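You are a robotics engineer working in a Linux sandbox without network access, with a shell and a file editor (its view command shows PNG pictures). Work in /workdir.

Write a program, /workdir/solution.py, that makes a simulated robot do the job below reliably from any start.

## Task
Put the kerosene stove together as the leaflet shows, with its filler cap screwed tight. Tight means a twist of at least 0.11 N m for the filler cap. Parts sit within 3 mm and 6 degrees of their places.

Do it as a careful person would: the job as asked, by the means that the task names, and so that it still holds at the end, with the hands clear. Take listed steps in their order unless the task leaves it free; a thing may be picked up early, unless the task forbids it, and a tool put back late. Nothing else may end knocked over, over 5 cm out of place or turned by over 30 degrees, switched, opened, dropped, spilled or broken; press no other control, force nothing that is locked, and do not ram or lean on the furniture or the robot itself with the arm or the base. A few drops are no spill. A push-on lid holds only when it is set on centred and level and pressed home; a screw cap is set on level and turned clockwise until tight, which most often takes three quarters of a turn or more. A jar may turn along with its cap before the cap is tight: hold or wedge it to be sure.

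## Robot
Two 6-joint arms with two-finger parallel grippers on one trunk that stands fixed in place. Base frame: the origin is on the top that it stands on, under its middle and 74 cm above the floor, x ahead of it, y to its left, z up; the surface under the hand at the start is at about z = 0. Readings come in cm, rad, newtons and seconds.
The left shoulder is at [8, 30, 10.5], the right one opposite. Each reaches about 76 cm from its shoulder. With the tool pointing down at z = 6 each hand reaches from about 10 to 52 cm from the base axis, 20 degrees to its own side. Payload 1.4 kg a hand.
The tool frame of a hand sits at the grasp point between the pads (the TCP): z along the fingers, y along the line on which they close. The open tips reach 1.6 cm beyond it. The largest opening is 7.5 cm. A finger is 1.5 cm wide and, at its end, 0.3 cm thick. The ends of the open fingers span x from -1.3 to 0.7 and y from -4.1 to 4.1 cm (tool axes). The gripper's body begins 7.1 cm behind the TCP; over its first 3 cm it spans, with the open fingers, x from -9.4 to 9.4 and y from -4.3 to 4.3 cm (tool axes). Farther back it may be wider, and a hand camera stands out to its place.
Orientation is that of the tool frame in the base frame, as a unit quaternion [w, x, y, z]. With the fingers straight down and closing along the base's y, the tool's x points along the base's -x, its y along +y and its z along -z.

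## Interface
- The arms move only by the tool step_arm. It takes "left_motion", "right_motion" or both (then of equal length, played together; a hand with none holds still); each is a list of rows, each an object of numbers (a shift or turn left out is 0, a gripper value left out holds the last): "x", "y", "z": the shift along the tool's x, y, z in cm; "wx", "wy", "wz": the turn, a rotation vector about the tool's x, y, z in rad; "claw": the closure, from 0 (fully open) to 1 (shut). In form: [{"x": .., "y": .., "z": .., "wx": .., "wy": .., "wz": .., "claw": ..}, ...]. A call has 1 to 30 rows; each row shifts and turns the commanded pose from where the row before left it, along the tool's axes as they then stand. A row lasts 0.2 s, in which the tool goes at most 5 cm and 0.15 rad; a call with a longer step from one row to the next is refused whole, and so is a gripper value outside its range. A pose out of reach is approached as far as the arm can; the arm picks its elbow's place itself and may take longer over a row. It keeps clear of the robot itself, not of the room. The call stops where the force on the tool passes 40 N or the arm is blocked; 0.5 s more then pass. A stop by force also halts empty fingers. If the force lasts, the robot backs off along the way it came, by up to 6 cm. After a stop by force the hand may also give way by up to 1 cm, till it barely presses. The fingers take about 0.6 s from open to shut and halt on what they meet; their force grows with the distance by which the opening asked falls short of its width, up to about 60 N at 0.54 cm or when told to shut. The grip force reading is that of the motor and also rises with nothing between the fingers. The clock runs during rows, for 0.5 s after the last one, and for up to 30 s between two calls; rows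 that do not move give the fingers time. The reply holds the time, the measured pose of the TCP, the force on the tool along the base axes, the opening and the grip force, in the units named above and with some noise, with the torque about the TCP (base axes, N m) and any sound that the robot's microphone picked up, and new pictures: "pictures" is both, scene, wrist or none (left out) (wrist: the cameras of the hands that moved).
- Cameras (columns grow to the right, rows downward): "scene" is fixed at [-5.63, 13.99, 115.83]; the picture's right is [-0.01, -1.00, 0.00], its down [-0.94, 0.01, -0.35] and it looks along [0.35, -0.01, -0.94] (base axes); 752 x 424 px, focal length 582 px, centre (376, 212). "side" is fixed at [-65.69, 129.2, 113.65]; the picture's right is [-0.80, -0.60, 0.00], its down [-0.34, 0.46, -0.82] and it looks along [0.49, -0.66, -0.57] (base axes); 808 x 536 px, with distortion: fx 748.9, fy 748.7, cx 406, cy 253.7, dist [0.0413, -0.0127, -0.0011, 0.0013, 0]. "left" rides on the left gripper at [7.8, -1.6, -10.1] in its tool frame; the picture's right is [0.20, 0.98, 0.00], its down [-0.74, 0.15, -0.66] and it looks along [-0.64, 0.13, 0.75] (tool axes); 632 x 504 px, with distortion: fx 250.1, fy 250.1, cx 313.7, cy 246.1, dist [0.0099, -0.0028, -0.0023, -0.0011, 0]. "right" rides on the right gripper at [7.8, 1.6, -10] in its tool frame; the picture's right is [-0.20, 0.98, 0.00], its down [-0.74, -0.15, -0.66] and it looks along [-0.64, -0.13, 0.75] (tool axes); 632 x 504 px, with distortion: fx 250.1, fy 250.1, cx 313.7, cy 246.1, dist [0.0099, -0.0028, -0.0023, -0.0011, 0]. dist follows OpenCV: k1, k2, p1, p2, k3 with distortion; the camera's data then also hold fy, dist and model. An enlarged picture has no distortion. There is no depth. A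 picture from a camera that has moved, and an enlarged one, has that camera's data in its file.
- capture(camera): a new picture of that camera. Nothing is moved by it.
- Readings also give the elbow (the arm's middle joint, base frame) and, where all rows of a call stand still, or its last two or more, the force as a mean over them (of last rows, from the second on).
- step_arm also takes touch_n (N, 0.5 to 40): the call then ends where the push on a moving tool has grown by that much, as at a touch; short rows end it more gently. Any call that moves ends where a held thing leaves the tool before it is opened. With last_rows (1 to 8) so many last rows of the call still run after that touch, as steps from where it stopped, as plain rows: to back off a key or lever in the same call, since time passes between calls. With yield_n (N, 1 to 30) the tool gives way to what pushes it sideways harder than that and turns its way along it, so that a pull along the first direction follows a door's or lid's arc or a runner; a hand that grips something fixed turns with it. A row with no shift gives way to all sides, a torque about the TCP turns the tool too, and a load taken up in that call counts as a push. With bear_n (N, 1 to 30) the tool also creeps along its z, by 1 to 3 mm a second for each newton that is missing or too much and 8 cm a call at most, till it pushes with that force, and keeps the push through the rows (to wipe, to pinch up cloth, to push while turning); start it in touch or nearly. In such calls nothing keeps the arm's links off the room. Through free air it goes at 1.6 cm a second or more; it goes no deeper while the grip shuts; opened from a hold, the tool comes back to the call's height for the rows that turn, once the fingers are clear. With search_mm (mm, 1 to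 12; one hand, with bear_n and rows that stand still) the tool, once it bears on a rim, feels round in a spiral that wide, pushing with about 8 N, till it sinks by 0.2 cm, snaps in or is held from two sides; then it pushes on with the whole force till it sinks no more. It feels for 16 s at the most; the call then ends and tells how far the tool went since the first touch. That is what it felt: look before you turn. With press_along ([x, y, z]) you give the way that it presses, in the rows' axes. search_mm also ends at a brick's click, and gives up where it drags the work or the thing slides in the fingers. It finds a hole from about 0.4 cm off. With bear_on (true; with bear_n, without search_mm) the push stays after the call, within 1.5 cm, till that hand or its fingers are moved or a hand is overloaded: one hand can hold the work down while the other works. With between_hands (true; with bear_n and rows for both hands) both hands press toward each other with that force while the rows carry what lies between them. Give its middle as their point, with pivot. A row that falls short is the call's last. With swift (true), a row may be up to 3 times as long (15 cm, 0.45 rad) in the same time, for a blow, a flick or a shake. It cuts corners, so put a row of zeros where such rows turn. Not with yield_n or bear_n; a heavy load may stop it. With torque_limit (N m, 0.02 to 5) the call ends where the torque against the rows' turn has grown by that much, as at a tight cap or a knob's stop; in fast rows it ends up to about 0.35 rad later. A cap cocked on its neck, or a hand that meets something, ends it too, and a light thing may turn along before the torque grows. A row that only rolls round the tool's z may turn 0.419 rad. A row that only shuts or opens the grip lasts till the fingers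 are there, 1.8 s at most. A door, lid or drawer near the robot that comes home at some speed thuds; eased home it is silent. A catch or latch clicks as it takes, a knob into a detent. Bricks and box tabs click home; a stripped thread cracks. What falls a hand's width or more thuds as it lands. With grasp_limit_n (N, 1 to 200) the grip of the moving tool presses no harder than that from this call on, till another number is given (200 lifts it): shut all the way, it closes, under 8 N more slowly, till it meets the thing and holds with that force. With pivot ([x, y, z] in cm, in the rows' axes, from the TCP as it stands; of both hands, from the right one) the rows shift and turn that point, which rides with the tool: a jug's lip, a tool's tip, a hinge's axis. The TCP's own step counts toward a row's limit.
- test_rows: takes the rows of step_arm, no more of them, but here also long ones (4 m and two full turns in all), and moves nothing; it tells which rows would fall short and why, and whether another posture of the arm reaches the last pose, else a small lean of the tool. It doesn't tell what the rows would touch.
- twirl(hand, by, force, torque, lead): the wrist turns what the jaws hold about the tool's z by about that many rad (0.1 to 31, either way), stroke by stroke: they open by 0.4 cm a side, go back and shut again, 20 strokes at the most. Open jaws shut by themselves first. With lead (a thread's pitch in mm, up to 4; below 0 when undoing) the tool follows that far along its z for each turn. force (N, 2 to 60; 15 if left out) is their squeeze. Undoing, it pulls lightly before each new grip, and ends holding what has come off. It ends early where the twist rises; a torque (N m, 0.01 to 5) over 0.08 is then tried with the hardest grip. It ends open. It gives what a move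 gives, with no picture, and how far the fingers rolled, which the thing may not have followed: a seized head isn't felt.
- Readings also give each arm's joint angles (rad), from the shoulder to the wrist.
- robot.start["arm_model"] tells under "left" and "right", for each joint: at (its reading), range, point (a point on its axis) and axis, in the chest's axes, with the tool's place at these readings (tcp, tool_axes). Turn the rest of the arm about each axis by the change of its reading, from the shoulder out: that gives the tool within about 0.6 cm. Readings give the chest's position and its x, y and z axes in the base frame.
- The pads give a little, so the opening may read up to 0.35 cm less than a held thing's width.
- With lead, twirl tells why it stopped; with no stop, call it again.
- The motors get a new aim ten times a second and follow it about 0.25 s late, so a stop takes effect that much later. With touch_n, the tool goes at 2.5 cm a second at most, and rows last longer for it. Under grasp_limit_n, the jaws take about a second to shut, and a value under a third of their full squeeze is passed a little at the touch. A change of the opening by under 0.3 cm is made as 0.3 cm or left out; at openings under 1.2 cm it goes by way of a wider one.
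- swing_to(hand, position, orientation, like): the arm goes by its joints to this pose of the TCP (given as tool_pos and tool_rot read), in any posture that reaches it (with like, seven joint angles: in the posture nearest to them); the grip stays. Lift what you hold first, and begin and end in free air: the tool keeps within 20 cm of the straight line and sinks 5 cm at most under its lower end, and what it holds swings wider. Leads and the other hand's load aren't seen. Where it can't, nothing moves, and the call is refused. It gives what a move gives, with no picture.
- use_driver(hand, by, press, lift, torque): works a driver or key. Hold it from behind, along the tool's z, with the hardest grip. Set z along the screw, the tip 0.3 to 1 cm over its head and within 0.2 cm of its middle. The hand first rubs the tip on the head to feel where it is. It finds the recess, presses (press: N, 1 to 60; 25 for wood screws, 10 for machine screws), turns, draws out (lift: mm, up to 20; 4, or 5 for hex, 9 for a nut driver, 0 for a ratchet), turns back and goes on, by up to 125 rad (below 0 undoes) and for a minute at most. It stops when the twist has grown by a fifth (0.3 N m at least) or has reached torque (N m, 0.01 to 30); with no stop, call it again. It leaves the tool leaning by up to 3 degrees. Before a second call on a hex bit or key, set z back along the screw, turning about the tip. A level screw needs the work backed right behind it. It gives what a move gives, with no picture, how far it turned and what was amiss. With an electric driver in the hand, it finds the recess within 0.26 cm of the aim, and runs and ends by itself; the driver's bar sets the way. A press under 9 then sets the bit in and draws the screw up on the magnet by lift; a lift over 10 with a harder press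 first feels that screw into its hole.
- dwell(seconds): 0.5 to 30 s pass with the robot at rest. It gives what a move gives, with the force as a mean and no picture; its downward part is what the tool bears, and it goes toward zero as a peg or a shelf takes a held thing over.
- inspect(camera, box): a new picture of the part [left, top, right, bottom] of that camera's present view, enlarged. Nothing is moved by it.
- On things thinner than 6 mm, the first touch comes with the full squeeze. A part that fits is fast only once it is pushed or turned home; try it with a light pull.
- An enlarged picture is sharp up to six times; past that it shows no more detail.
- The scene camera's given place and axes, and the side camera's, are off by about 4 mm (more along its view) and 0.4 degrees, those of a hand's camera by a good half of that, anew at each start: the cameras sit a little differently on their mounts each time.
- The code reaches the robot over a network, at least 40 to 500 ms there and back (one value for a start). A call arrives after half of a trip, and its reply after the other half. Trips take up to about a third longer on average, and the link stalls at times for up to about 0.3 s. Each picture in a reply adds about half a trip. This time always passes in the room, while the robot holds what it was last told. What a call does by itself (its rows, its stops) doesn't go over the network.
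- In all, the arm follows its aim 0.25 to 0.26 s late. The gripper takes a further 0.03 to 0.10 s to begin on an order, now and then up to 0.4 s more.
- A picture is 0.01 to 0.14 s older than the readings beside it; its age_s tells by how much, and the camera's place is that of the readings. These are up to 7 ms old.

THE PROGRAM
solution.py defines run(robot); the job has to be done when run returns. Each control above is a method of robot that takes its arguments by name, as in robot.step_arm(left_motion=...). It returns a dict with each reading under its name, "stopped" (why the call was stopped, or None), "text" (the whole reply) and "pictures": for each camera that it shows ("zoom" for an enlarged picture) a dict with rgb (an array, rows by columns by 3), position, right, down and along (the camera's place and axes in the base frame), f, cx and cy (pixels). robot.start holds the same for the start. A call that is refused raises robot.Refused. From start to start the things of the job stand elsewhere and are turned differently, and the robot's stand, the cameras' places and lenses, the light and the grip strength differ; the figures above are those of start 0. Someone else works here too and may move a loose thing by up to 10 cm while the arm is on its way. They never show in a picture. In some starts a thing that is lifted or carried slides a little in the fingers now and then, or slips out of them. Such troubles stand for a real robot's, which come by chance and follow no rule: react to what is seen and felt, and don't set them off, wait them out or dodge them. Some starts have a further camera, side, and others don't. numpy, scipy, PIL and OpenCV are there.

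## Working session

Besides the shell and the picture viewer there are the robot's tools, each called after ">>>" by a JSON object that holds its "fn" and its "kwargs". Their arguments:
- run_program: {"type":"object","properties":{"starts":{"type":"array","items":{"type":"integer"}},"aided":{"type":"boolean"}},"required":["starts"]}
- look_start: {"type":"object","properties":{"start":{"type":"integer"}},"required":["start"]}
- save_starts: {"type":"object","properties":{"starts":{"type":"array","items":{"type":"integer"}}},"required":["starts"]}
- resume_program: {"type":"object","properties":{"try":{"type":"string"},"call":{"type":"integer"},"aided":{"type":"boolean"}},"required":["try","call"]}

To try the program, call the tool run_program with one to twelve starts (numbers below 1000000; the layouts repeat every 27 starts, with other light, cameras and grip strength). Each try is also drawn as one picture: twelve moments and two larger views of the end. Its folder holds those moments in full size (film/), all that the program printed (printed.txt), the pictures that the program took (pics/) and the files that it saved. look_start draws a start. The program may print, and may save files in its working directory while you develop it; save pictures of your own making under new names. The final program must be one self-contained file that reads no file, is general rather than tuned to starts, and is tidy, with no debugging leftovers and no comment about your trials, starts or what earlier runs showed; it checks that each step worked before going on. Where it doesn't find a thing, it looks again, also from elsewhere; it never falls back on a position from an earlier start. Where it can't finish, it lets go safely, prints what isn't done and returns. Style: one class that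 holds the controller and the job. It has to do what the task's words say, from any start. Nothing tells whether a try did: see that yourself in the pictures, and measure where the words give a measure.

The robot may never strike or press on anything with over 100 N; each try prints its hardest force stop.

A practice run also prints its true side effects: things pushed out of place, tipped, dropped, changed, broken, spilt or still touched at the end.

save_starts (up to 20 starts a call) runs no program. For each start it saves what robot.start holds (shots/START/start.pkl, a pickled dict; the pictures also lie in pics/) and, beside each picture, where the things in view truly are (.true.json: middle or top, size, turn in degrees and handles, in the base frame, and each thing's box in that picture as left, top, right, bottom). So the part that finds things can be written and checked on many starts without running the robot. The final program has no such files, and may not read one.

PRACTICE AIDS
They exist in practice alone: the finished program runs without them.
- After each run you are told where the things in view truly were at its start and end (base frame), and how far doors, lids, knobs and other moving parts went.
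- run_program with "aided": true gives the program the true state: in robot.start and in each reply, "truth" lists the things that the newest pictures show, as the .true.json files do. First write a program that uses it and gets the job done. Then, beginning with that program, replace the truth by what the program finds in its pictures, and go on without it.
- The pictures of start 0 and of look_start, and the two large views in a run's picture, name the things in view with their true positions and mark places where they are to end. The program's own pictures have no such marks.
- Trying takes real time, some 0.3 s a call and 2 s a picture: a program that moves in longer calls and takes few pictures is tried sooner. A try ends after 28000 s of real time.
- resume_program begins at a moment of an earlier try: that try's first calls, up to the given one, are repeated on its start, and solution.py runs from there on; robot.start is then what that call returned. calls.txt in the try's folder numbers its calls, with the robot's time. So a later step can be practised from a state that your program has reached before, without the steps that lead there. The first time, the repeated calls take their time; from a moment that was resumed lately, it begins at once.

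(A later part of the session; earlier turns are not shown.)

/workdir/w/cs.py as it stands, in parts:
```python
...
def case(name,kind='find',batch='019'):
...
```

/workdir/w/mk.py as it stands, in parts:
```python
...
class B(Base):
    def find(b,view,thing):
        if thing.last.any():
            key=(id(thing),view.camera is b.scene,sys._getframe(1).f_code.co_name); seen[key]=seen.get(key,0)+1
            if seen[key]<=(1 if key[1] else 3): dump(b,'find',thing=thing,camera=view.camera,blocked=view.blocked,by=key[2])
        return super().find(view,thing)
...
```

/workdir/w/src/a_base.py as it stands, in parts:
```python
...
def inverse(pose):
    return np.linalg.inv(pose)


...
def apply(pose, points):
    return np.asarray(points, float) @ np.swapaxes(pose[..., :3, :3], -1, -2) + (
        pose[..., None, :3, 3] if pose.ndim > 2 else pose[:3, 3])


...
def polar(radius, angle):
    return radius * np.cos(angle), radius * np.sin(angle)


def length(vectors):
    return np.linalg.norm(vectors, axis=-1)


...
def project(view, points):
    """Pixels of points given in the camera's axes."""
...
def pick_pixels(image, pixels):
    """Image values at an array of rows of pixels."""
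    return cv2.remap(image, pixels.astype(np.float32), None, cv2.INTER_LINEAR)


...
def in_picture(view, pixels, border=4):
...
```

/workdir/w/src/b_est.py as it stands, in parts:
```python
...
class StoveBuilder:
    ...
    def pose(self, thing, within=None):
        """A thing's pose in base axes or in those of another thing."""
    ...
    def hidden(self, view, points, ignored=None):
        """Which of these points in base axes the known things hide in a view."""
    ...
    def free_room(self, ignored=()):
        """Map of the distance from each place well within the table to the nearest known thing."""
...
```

View /tmp/m.png

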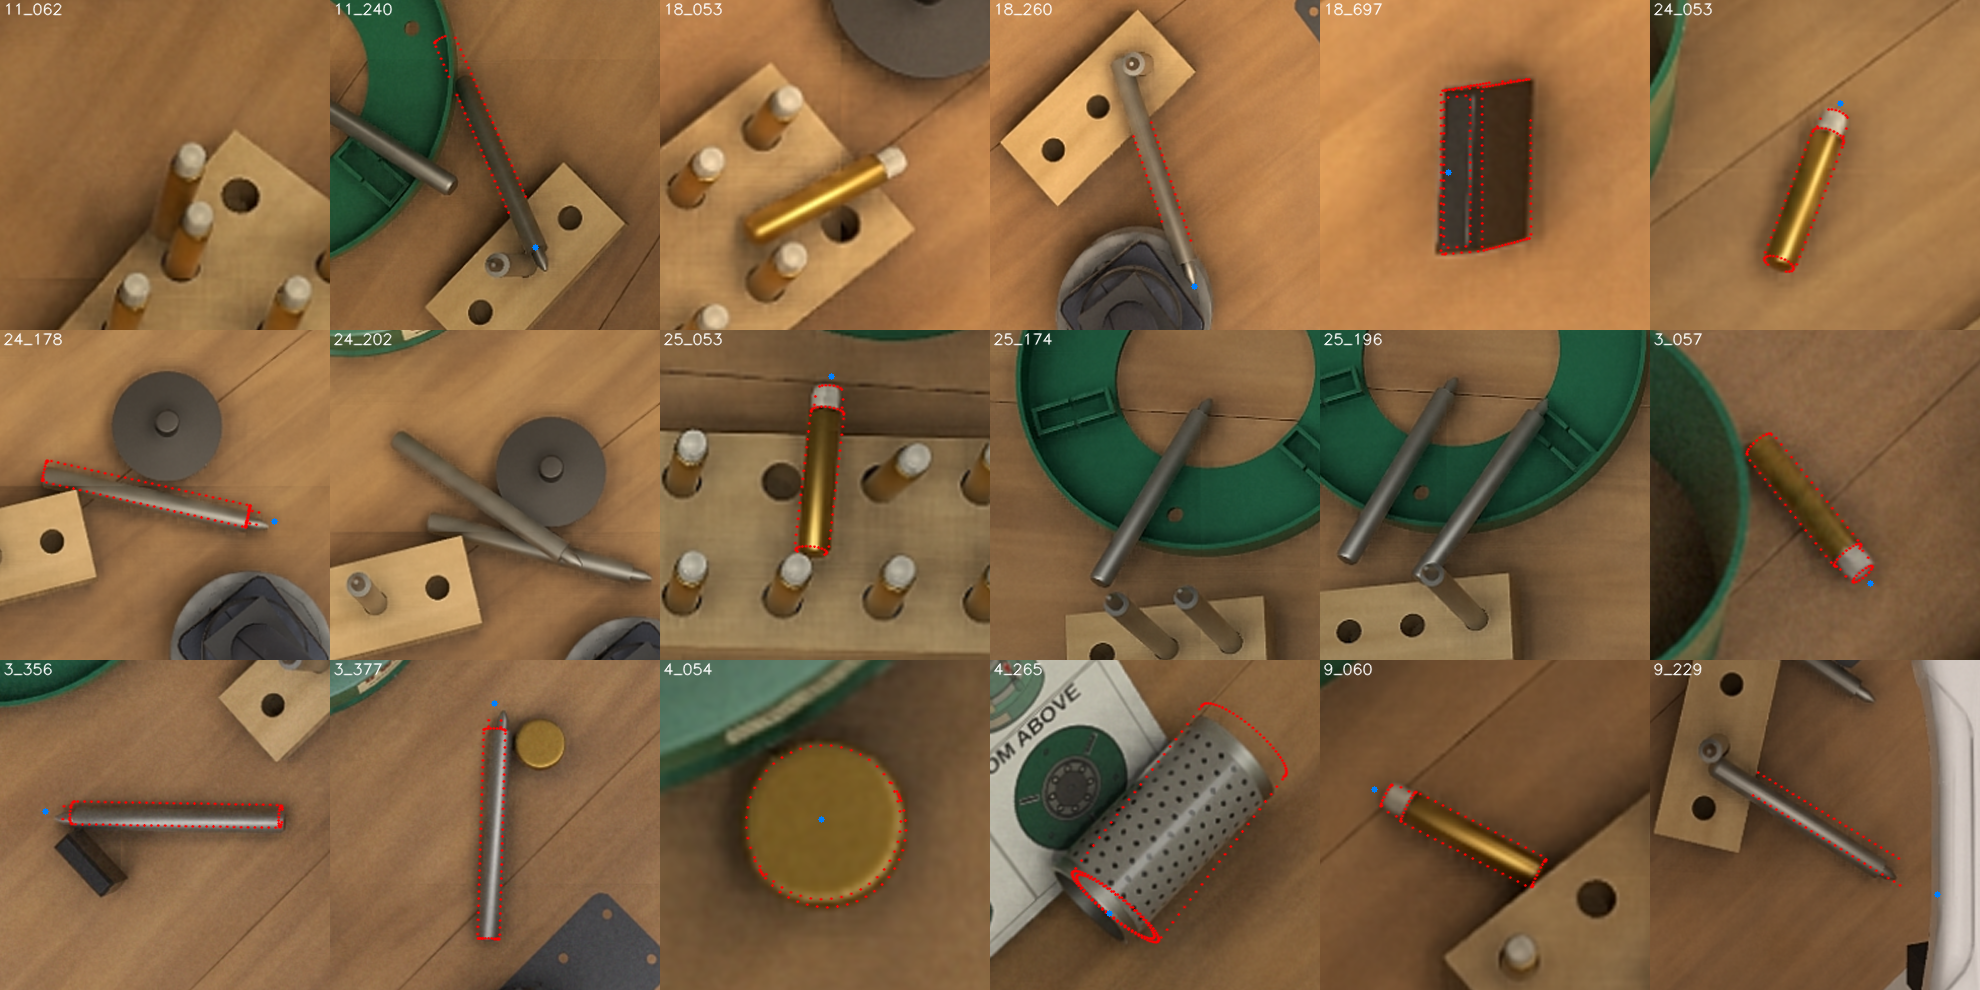

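```bash
cd /workdir/w && python3 cs.py 3_061 3_087 3_161 3_179 3_491 3_508 9_090 9_231 18_284 18_452 18_511 18_529 22_218 25_198 24_204 11_481 18_757 11_064 | cut -c1-130
```

```text
3_061 wick tube sight True [ 36.996 -18.362   0.608] 0.61 [([37.2, -18.6, 0.6], 90)] 3s
3_087 wick tube sight True [11.934  6.453  0.594] 0.74 [([37.2, -18.6, 0.6], 90)] 4s
3_161 wick tube sight False None 0.21 [([34.4, -21.2, 0.6], 90)] 2s
3_179 wick tube sight False None 0.2 [([34.4, -21.2, 0.6], 90)] 2s
3_491 leg sight True [17.088 22.655  0.705] 0.6 [([17.1, 22.1, 0.7], 90), ([22.6, 56.4, 0.7], 90), ([20.8, 47.6, 28.4], 21)] 10s
3_508 leg sight True [21.3   54.27   0.682] 0.63 [([22.6, 56.4, 0.7], 90), ([17.1, 22.1, 0.7], 90)] 5s
9_090 wick tube sight True [ 60.86  -18.671   0.597] 0.5 [([23.8, 12.0, 4.0], 10), ([29.1, 9.4, 0.6], 90)] 2s
9_231 leg sight True [ 2.265 12.893  0.702] 0.61 [([-2.6, 48.4, 2.7], 110), ([7.2, 41.7, 0.7], 90)] 5s
18_284 leg sight True [24.267  3.585  0.684] 0.65 [([23.7, 5.6, 0.7], 90), ([6.3, -6.5, 4.8], 85)] 15s
18_452 leg sight True [26.626 -0.553  0.692] 0.72 [([5.7, -8.2, 2.8], 111), ([19.8, 43.4, 29.0], 128)] 6s
18_511 leg sight True [ 5.706 -8.357  0.703] 0.56 [([5.7, -8.2, 2.8], 111), ([26.6, -0.6, 0.7], 90)] 8s
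18_529 leg sight True [ 6.016 -6.859  0.687] 0.54 [([5.7, -8.2, 2.8], 111)] 5s
22_218 narrow sleeve sight True [ 29.129 -74.987   2.819] 0.52 [([16.6, -57.5, 2.9], 90)] 3s
25_198 leg seek False None 0.36 [([29.8, 30.7, 2.8], 100), ([31.1, 36.5, 2.0], 103)] 8s
24_204 leg seek False None 0.4 [([15.7, -0.4, 1.5], 84), ([11.2, -1.2, 0.7], 90)] 9s
11_481 leg sight False None 0.47 [([34.0, 43.0, 1.8], 101), ([25.1, 31.9, 0.7], 90)] 6s
18_757 support sight True [19.753 13.156  0.563] 0.77 [] 1s
11_064 wick tube seek True [ 16.414 -21.679   3.895] 0.73 [([19.5, -19.6, 5.8], 0)] 2s
```

View /tmp/m.png

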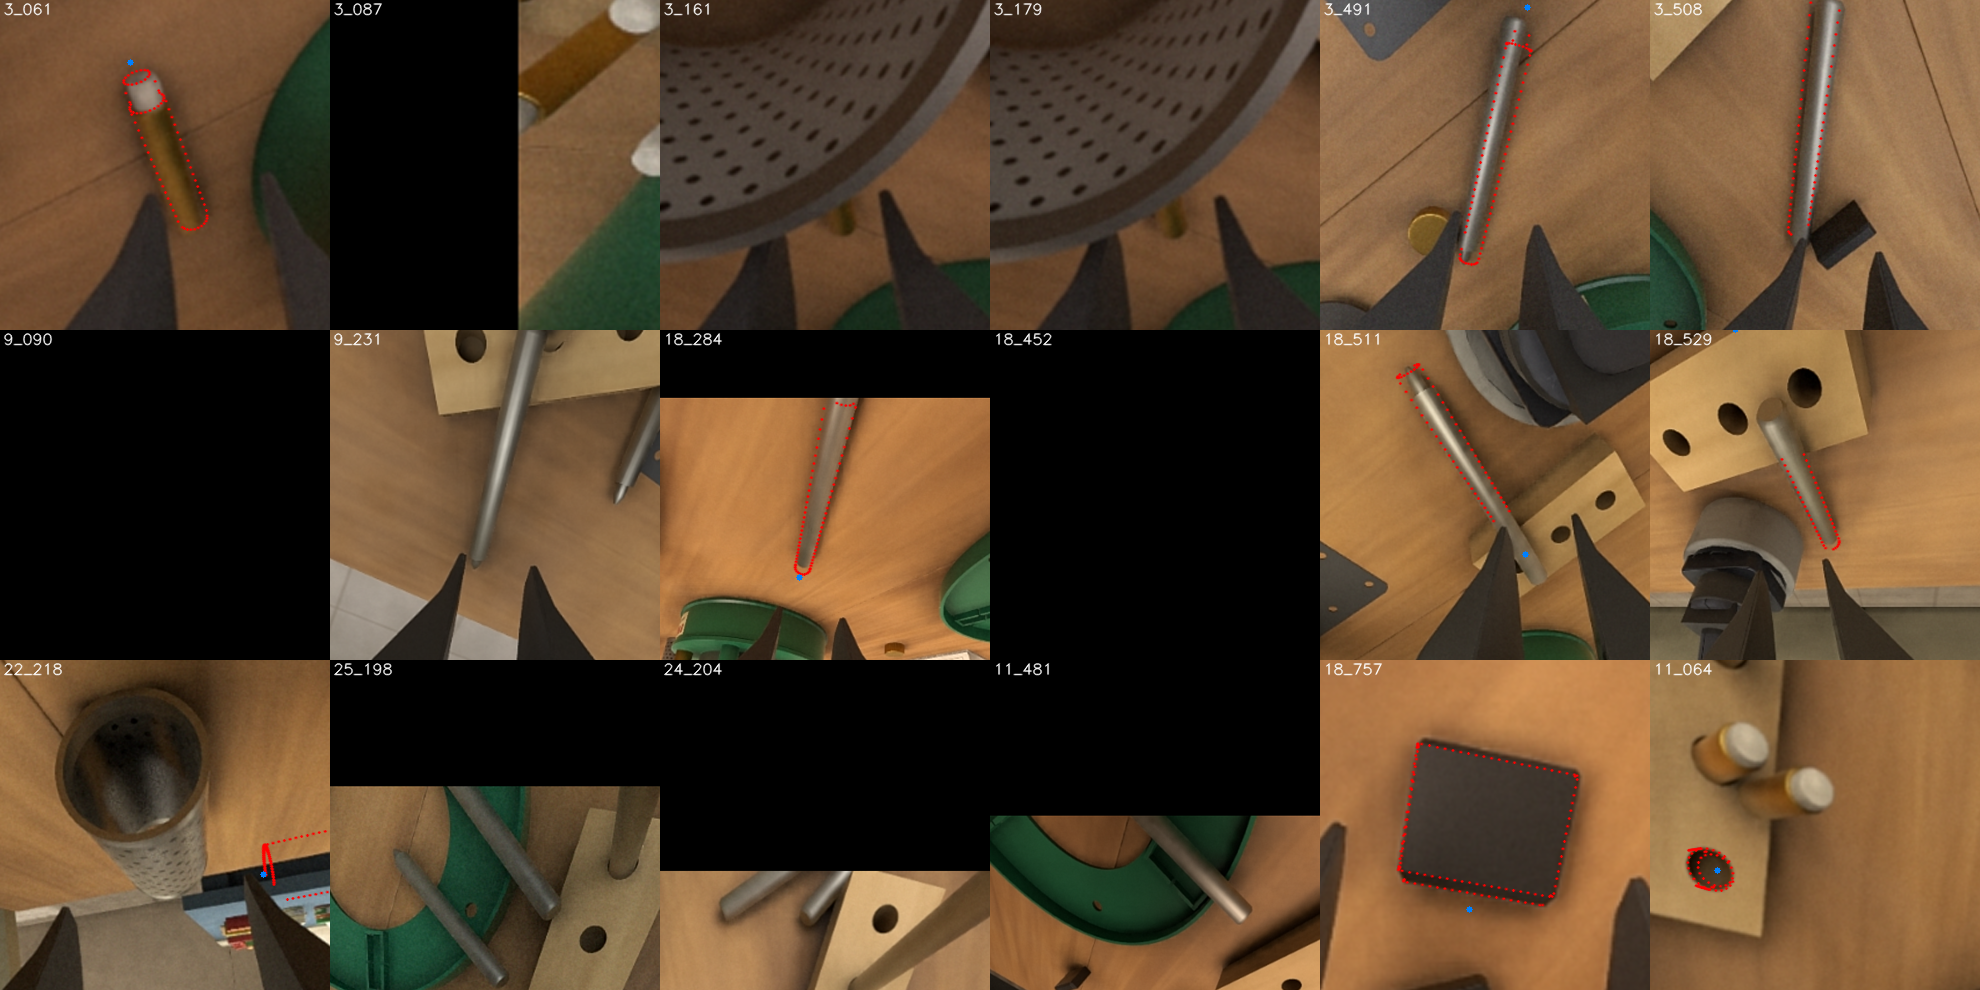

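```bash
cd /workdir/w
cat > t61.py <<'E'
from cs import *
def hue(v,P,b):
    u=project(v,apply(inverse(b.pose(v.camera)),P)); u=u[in_picture(v,u)]
    if not len(u): return np.full((1,3),np.nan)
    l=np.log(pick_pixels(cv2.blur(v.rgb,(3,3)),u[None])[0]+6.); return np.c_[l[:,0]-l[:,1],l[:,1]-l[:,2],l.mean(1)]
for name in '24_053 25_053 3_057 9_060 3_061 3_087 9_063 24_178 3_356 3_377 18_236 9_208 3_491 18_452 18_301 11_462'.split():
    c=case(name); b,t,v=c.b,c.thing,c.view
    with contextlib.redirect_stdout(io.StringIO()): ok=b.find(v,t)
    if not ok: continue
    P=b.pose(t); z=np.linspace(.5,t.shape.height-1.6,20); ax=apply(P,np.c_[0*z,0*z,z])
    W=np.insert(MAP_PLACES[b.free_room()>1][::50],2,0,1); W=W[apply(inverse(b.pose(v.camera)),W)[:,2]>5]; W=W[~b.hidden(v,W)]; w=np.median(hue(v,W,b),0)
    r=np.median(hue(v,apply(b.pose(b.wick_rack),[(x,0,2.4) for x in range(-6,7)]),b),0); g=np.median(hue(v,apply(b.pose(b.plate),[(*polar(9,a),.5) for a in range(20)]),b),0)
    side=np.cross(P[:3,2],P[:3,3]-b.pose(v.camera)[:3,3]); side/=length(side)
    print(name,t.kind[:4],'wood',w.round(2),'axis',(np.median(hue(v,ax,b),0)-w).round(2),'sides',*[(np.median(hue(v,ax+k*side,b),0)-w)[:2].round(2) for k in(-.4,.4)],'top',(hue(v,apply(P,[(0,0,t.shape.height-.5)]),b)[0]-w).round(2),'rack',(r-w)[:2].round(2),'green',(g-w)[:2].round(2))
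E
python3 t61.py | sed 's/  */ /g'
```

```text
24_053 wick wood [0.3 0.47 4.8 ] axis [-0.07 0.31 0.06] sides [0.05 0.47] [0. 0.65] top [-0.2 -0.26 0.31] rack [-0.09 -0.06] green [-1.01 -0.08]
25_053 wick wood [0.28 0.41 4.59] axis [-0.06 0.3 0.04] sides [0.07 0.7 ] [0.05 0.68] top [-0.25 -0.3 0.38] rack [-0.1 -0.05] green [-1.21 -0.07]
3_057 wick wood [0.29 0.37 4.68] axis [-0.03 0.5 -0.55] sides [0.06 0.69] [0.01 0.38] top [-0.23 -0.27 0.29] rack [-0.1 -0.05] green [-1.1 -0.07]
9_060 wick wood [0.34 0.45 4.43] axis [-0.08 0.26 0.39] sides [0.05 0.59] [0.12 0.88] top [-0.25 -0.28 0.35] rack [-0.1 -0.05] green [-1.17 -0.06]
3_061 wick wood [0.36 0.42 4.44] axis [-0.01 0.5 -0.35] sides [0.01 0.46] [0.03 0.43] top [-0.26 -0.31 0.53] rack [nan nan] green [nan nan]
3_087 wick wood [0.29 0.36 4.55] axis [-0.05 0.36 0.34] sides [0.1 0.6] [0.03 0.48] top [-0.23 -0.25 0.43] rack [nan nan] green [-0.71 0.02]
9_063 wick wood [0.27 0.38 4.63] axis [-0.03 0.39 0.11] sides [0.07 0.52] [0.08 0.62] top [-0.21 -0.23 0.17] rack [-0.09 -0.01] green [nan nan]
24_178 leg wood [0.3 0.46 4.79] axis [-0.2 -0.27 -0.23] sides [-0.23 -0.32] [-0.04 -0.11] top [-0.07 -0.15 -0.3 ] rack [-0.09 -0.05] green [-1.01 -0.08]
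3_356 leg wood [0.29 0.37 4.67] axis [-0.19 -0.23 -0.25] sides [-0.04 -0.06] [-0.26 -0.33] top [-0.04 -0.09 -0.22] rack [-0.1 -0.03] green [-1.08 -0.07]
3_377 leg wood [0.29 0.37 4.67] axis [-0.23 -0.29 -0.02] sides [-0.26 -0.33] [-0.08 -0.11] top [-0.01 -0.03 -0.23] rack [-0.1 -0.04] green [-1.1 -0.07]
18_236 leg wood [0.36 0.52 4.89] axis [-0.19 -0.26 -0.13] sides [-0.04 -0.1 ] [-0.26 -0.36] top [-0.05 -0.11 -0.93] rack [-0.09 -0.06] green [-1.03 -0.08]
9_208 leg wood [0.34 0.45 4.43] axis [-0.15 -0.18 -0.45] sides [-0.03 -0.07] [-0.23 -0.29] top [-0.07 -0.12 -0.24] rack [-0.1 -0.05] green [-1.15 -0.06]
3_491 leg wood [0.29 0.38 4.71] axis [-0.2 -0.25 -0.25] sides [-0.02 -0.04] [-0.26 -0.33] top [-0.15 -0.24 -0.29] rack [nan nan] green [-0.9 -0.09]
18_452 leg wood [0.38 0.53 4.89] axis [-0.17 -0.26 -0.1 ] sides [-0.2 -0.3] [-0.03 -0.1 ] top [-0.12 -0.13 -0.49] rack [nan nan] green [-0.86 -0.11]
18_301 leg wood [0.39 0.55 4.78] axis [-0.23 -0.35 0.08] sides [-0.16 -0.28] [-0.18 -0.28] top [-0.01 -0.01 -0.04] rack [nan nan] green [-0.83 -0.14]
11_462 leg wood [0.38 0.48 4.76] axis [-0.17 -0.19 -0.49] sides [-0.03 -0.02] [-0.25 -0.3 ] top [-0.12 -0.1 -0.88] rack [nan nan] green [-1.14 -0.01]
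```

```bash
cd /workdir; ls; ls w; wc -l w/src/*
```

```text
cases
pics
runs
shots
solution.py
start0
w
__pycache__
body_data.pkl
body_fit.pkl
bound.pkl
build.py
cams10.pkl
cs.py
dbg.py
dev.py
dr.py
drop_stub.py
drops.txt
e1.py
e2.py
e3.py
ed.py
ef.py
exp.py
fits.pkl
fits2.pkl
fits_012_start11.pkl
fits_012_start16.pkl
fits_012_start17.pkl
fits_012_start18.pkl
fits_012_start22.pkl
fits_012_start3.pkl
fits_012_start5.pkl
jb.py
kin.py
lay
lg.py
m0.png
m1.png
m2.png
mk.py
mont.py
moves.pkl
o1.txt
o2.txt
obs3.pkl
p1.py
px.py
resume_stub.py
rp.py
rs.py
s_body.py
s_geo.py
s_survey.py
seg.sh
sim.py
smoke.py
snap.py
solution_dev.py
src
src_012
src_014
src_017
stove.py
sv.py
t1.py
t10.py
t11.py
t12.py
t13.py
t14.py
t15.py
t16.py
t17.py
t18.py
t19.py
t2.py
t20.py
t21.py
t22.py
t23.py
t24.py
t25.py
t26.py
t27.py
t28.py
t29.py
t3.py
t30.py
t31.py
t32.py
t33.py
t34.py
t35.py
t36.py
t37.py
t38.py
t39.py
t4.py
t40.py
t41.py
t42.py
t43.py
t44.py
t45.py
t46.py
t47.py
t48.py
t49.py
t5.py
t50.py
t51.py
t52.py
t53.py
t54.py
t55.py
t56.py
t57.py
t58.py
t59.py
t6.py
t60.py
t61.py
t7.py
t8.py
t9.py
tab.py
tp.pkl
tp2.pkl
tr.py
vis0.py
   735 w/src/a_base.py
   533 w/src/b_est.py
   154 w/src/c_motion.py
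   238 w/src/d_plan.py
   384 w/src/e_job.py
  2044 total
```

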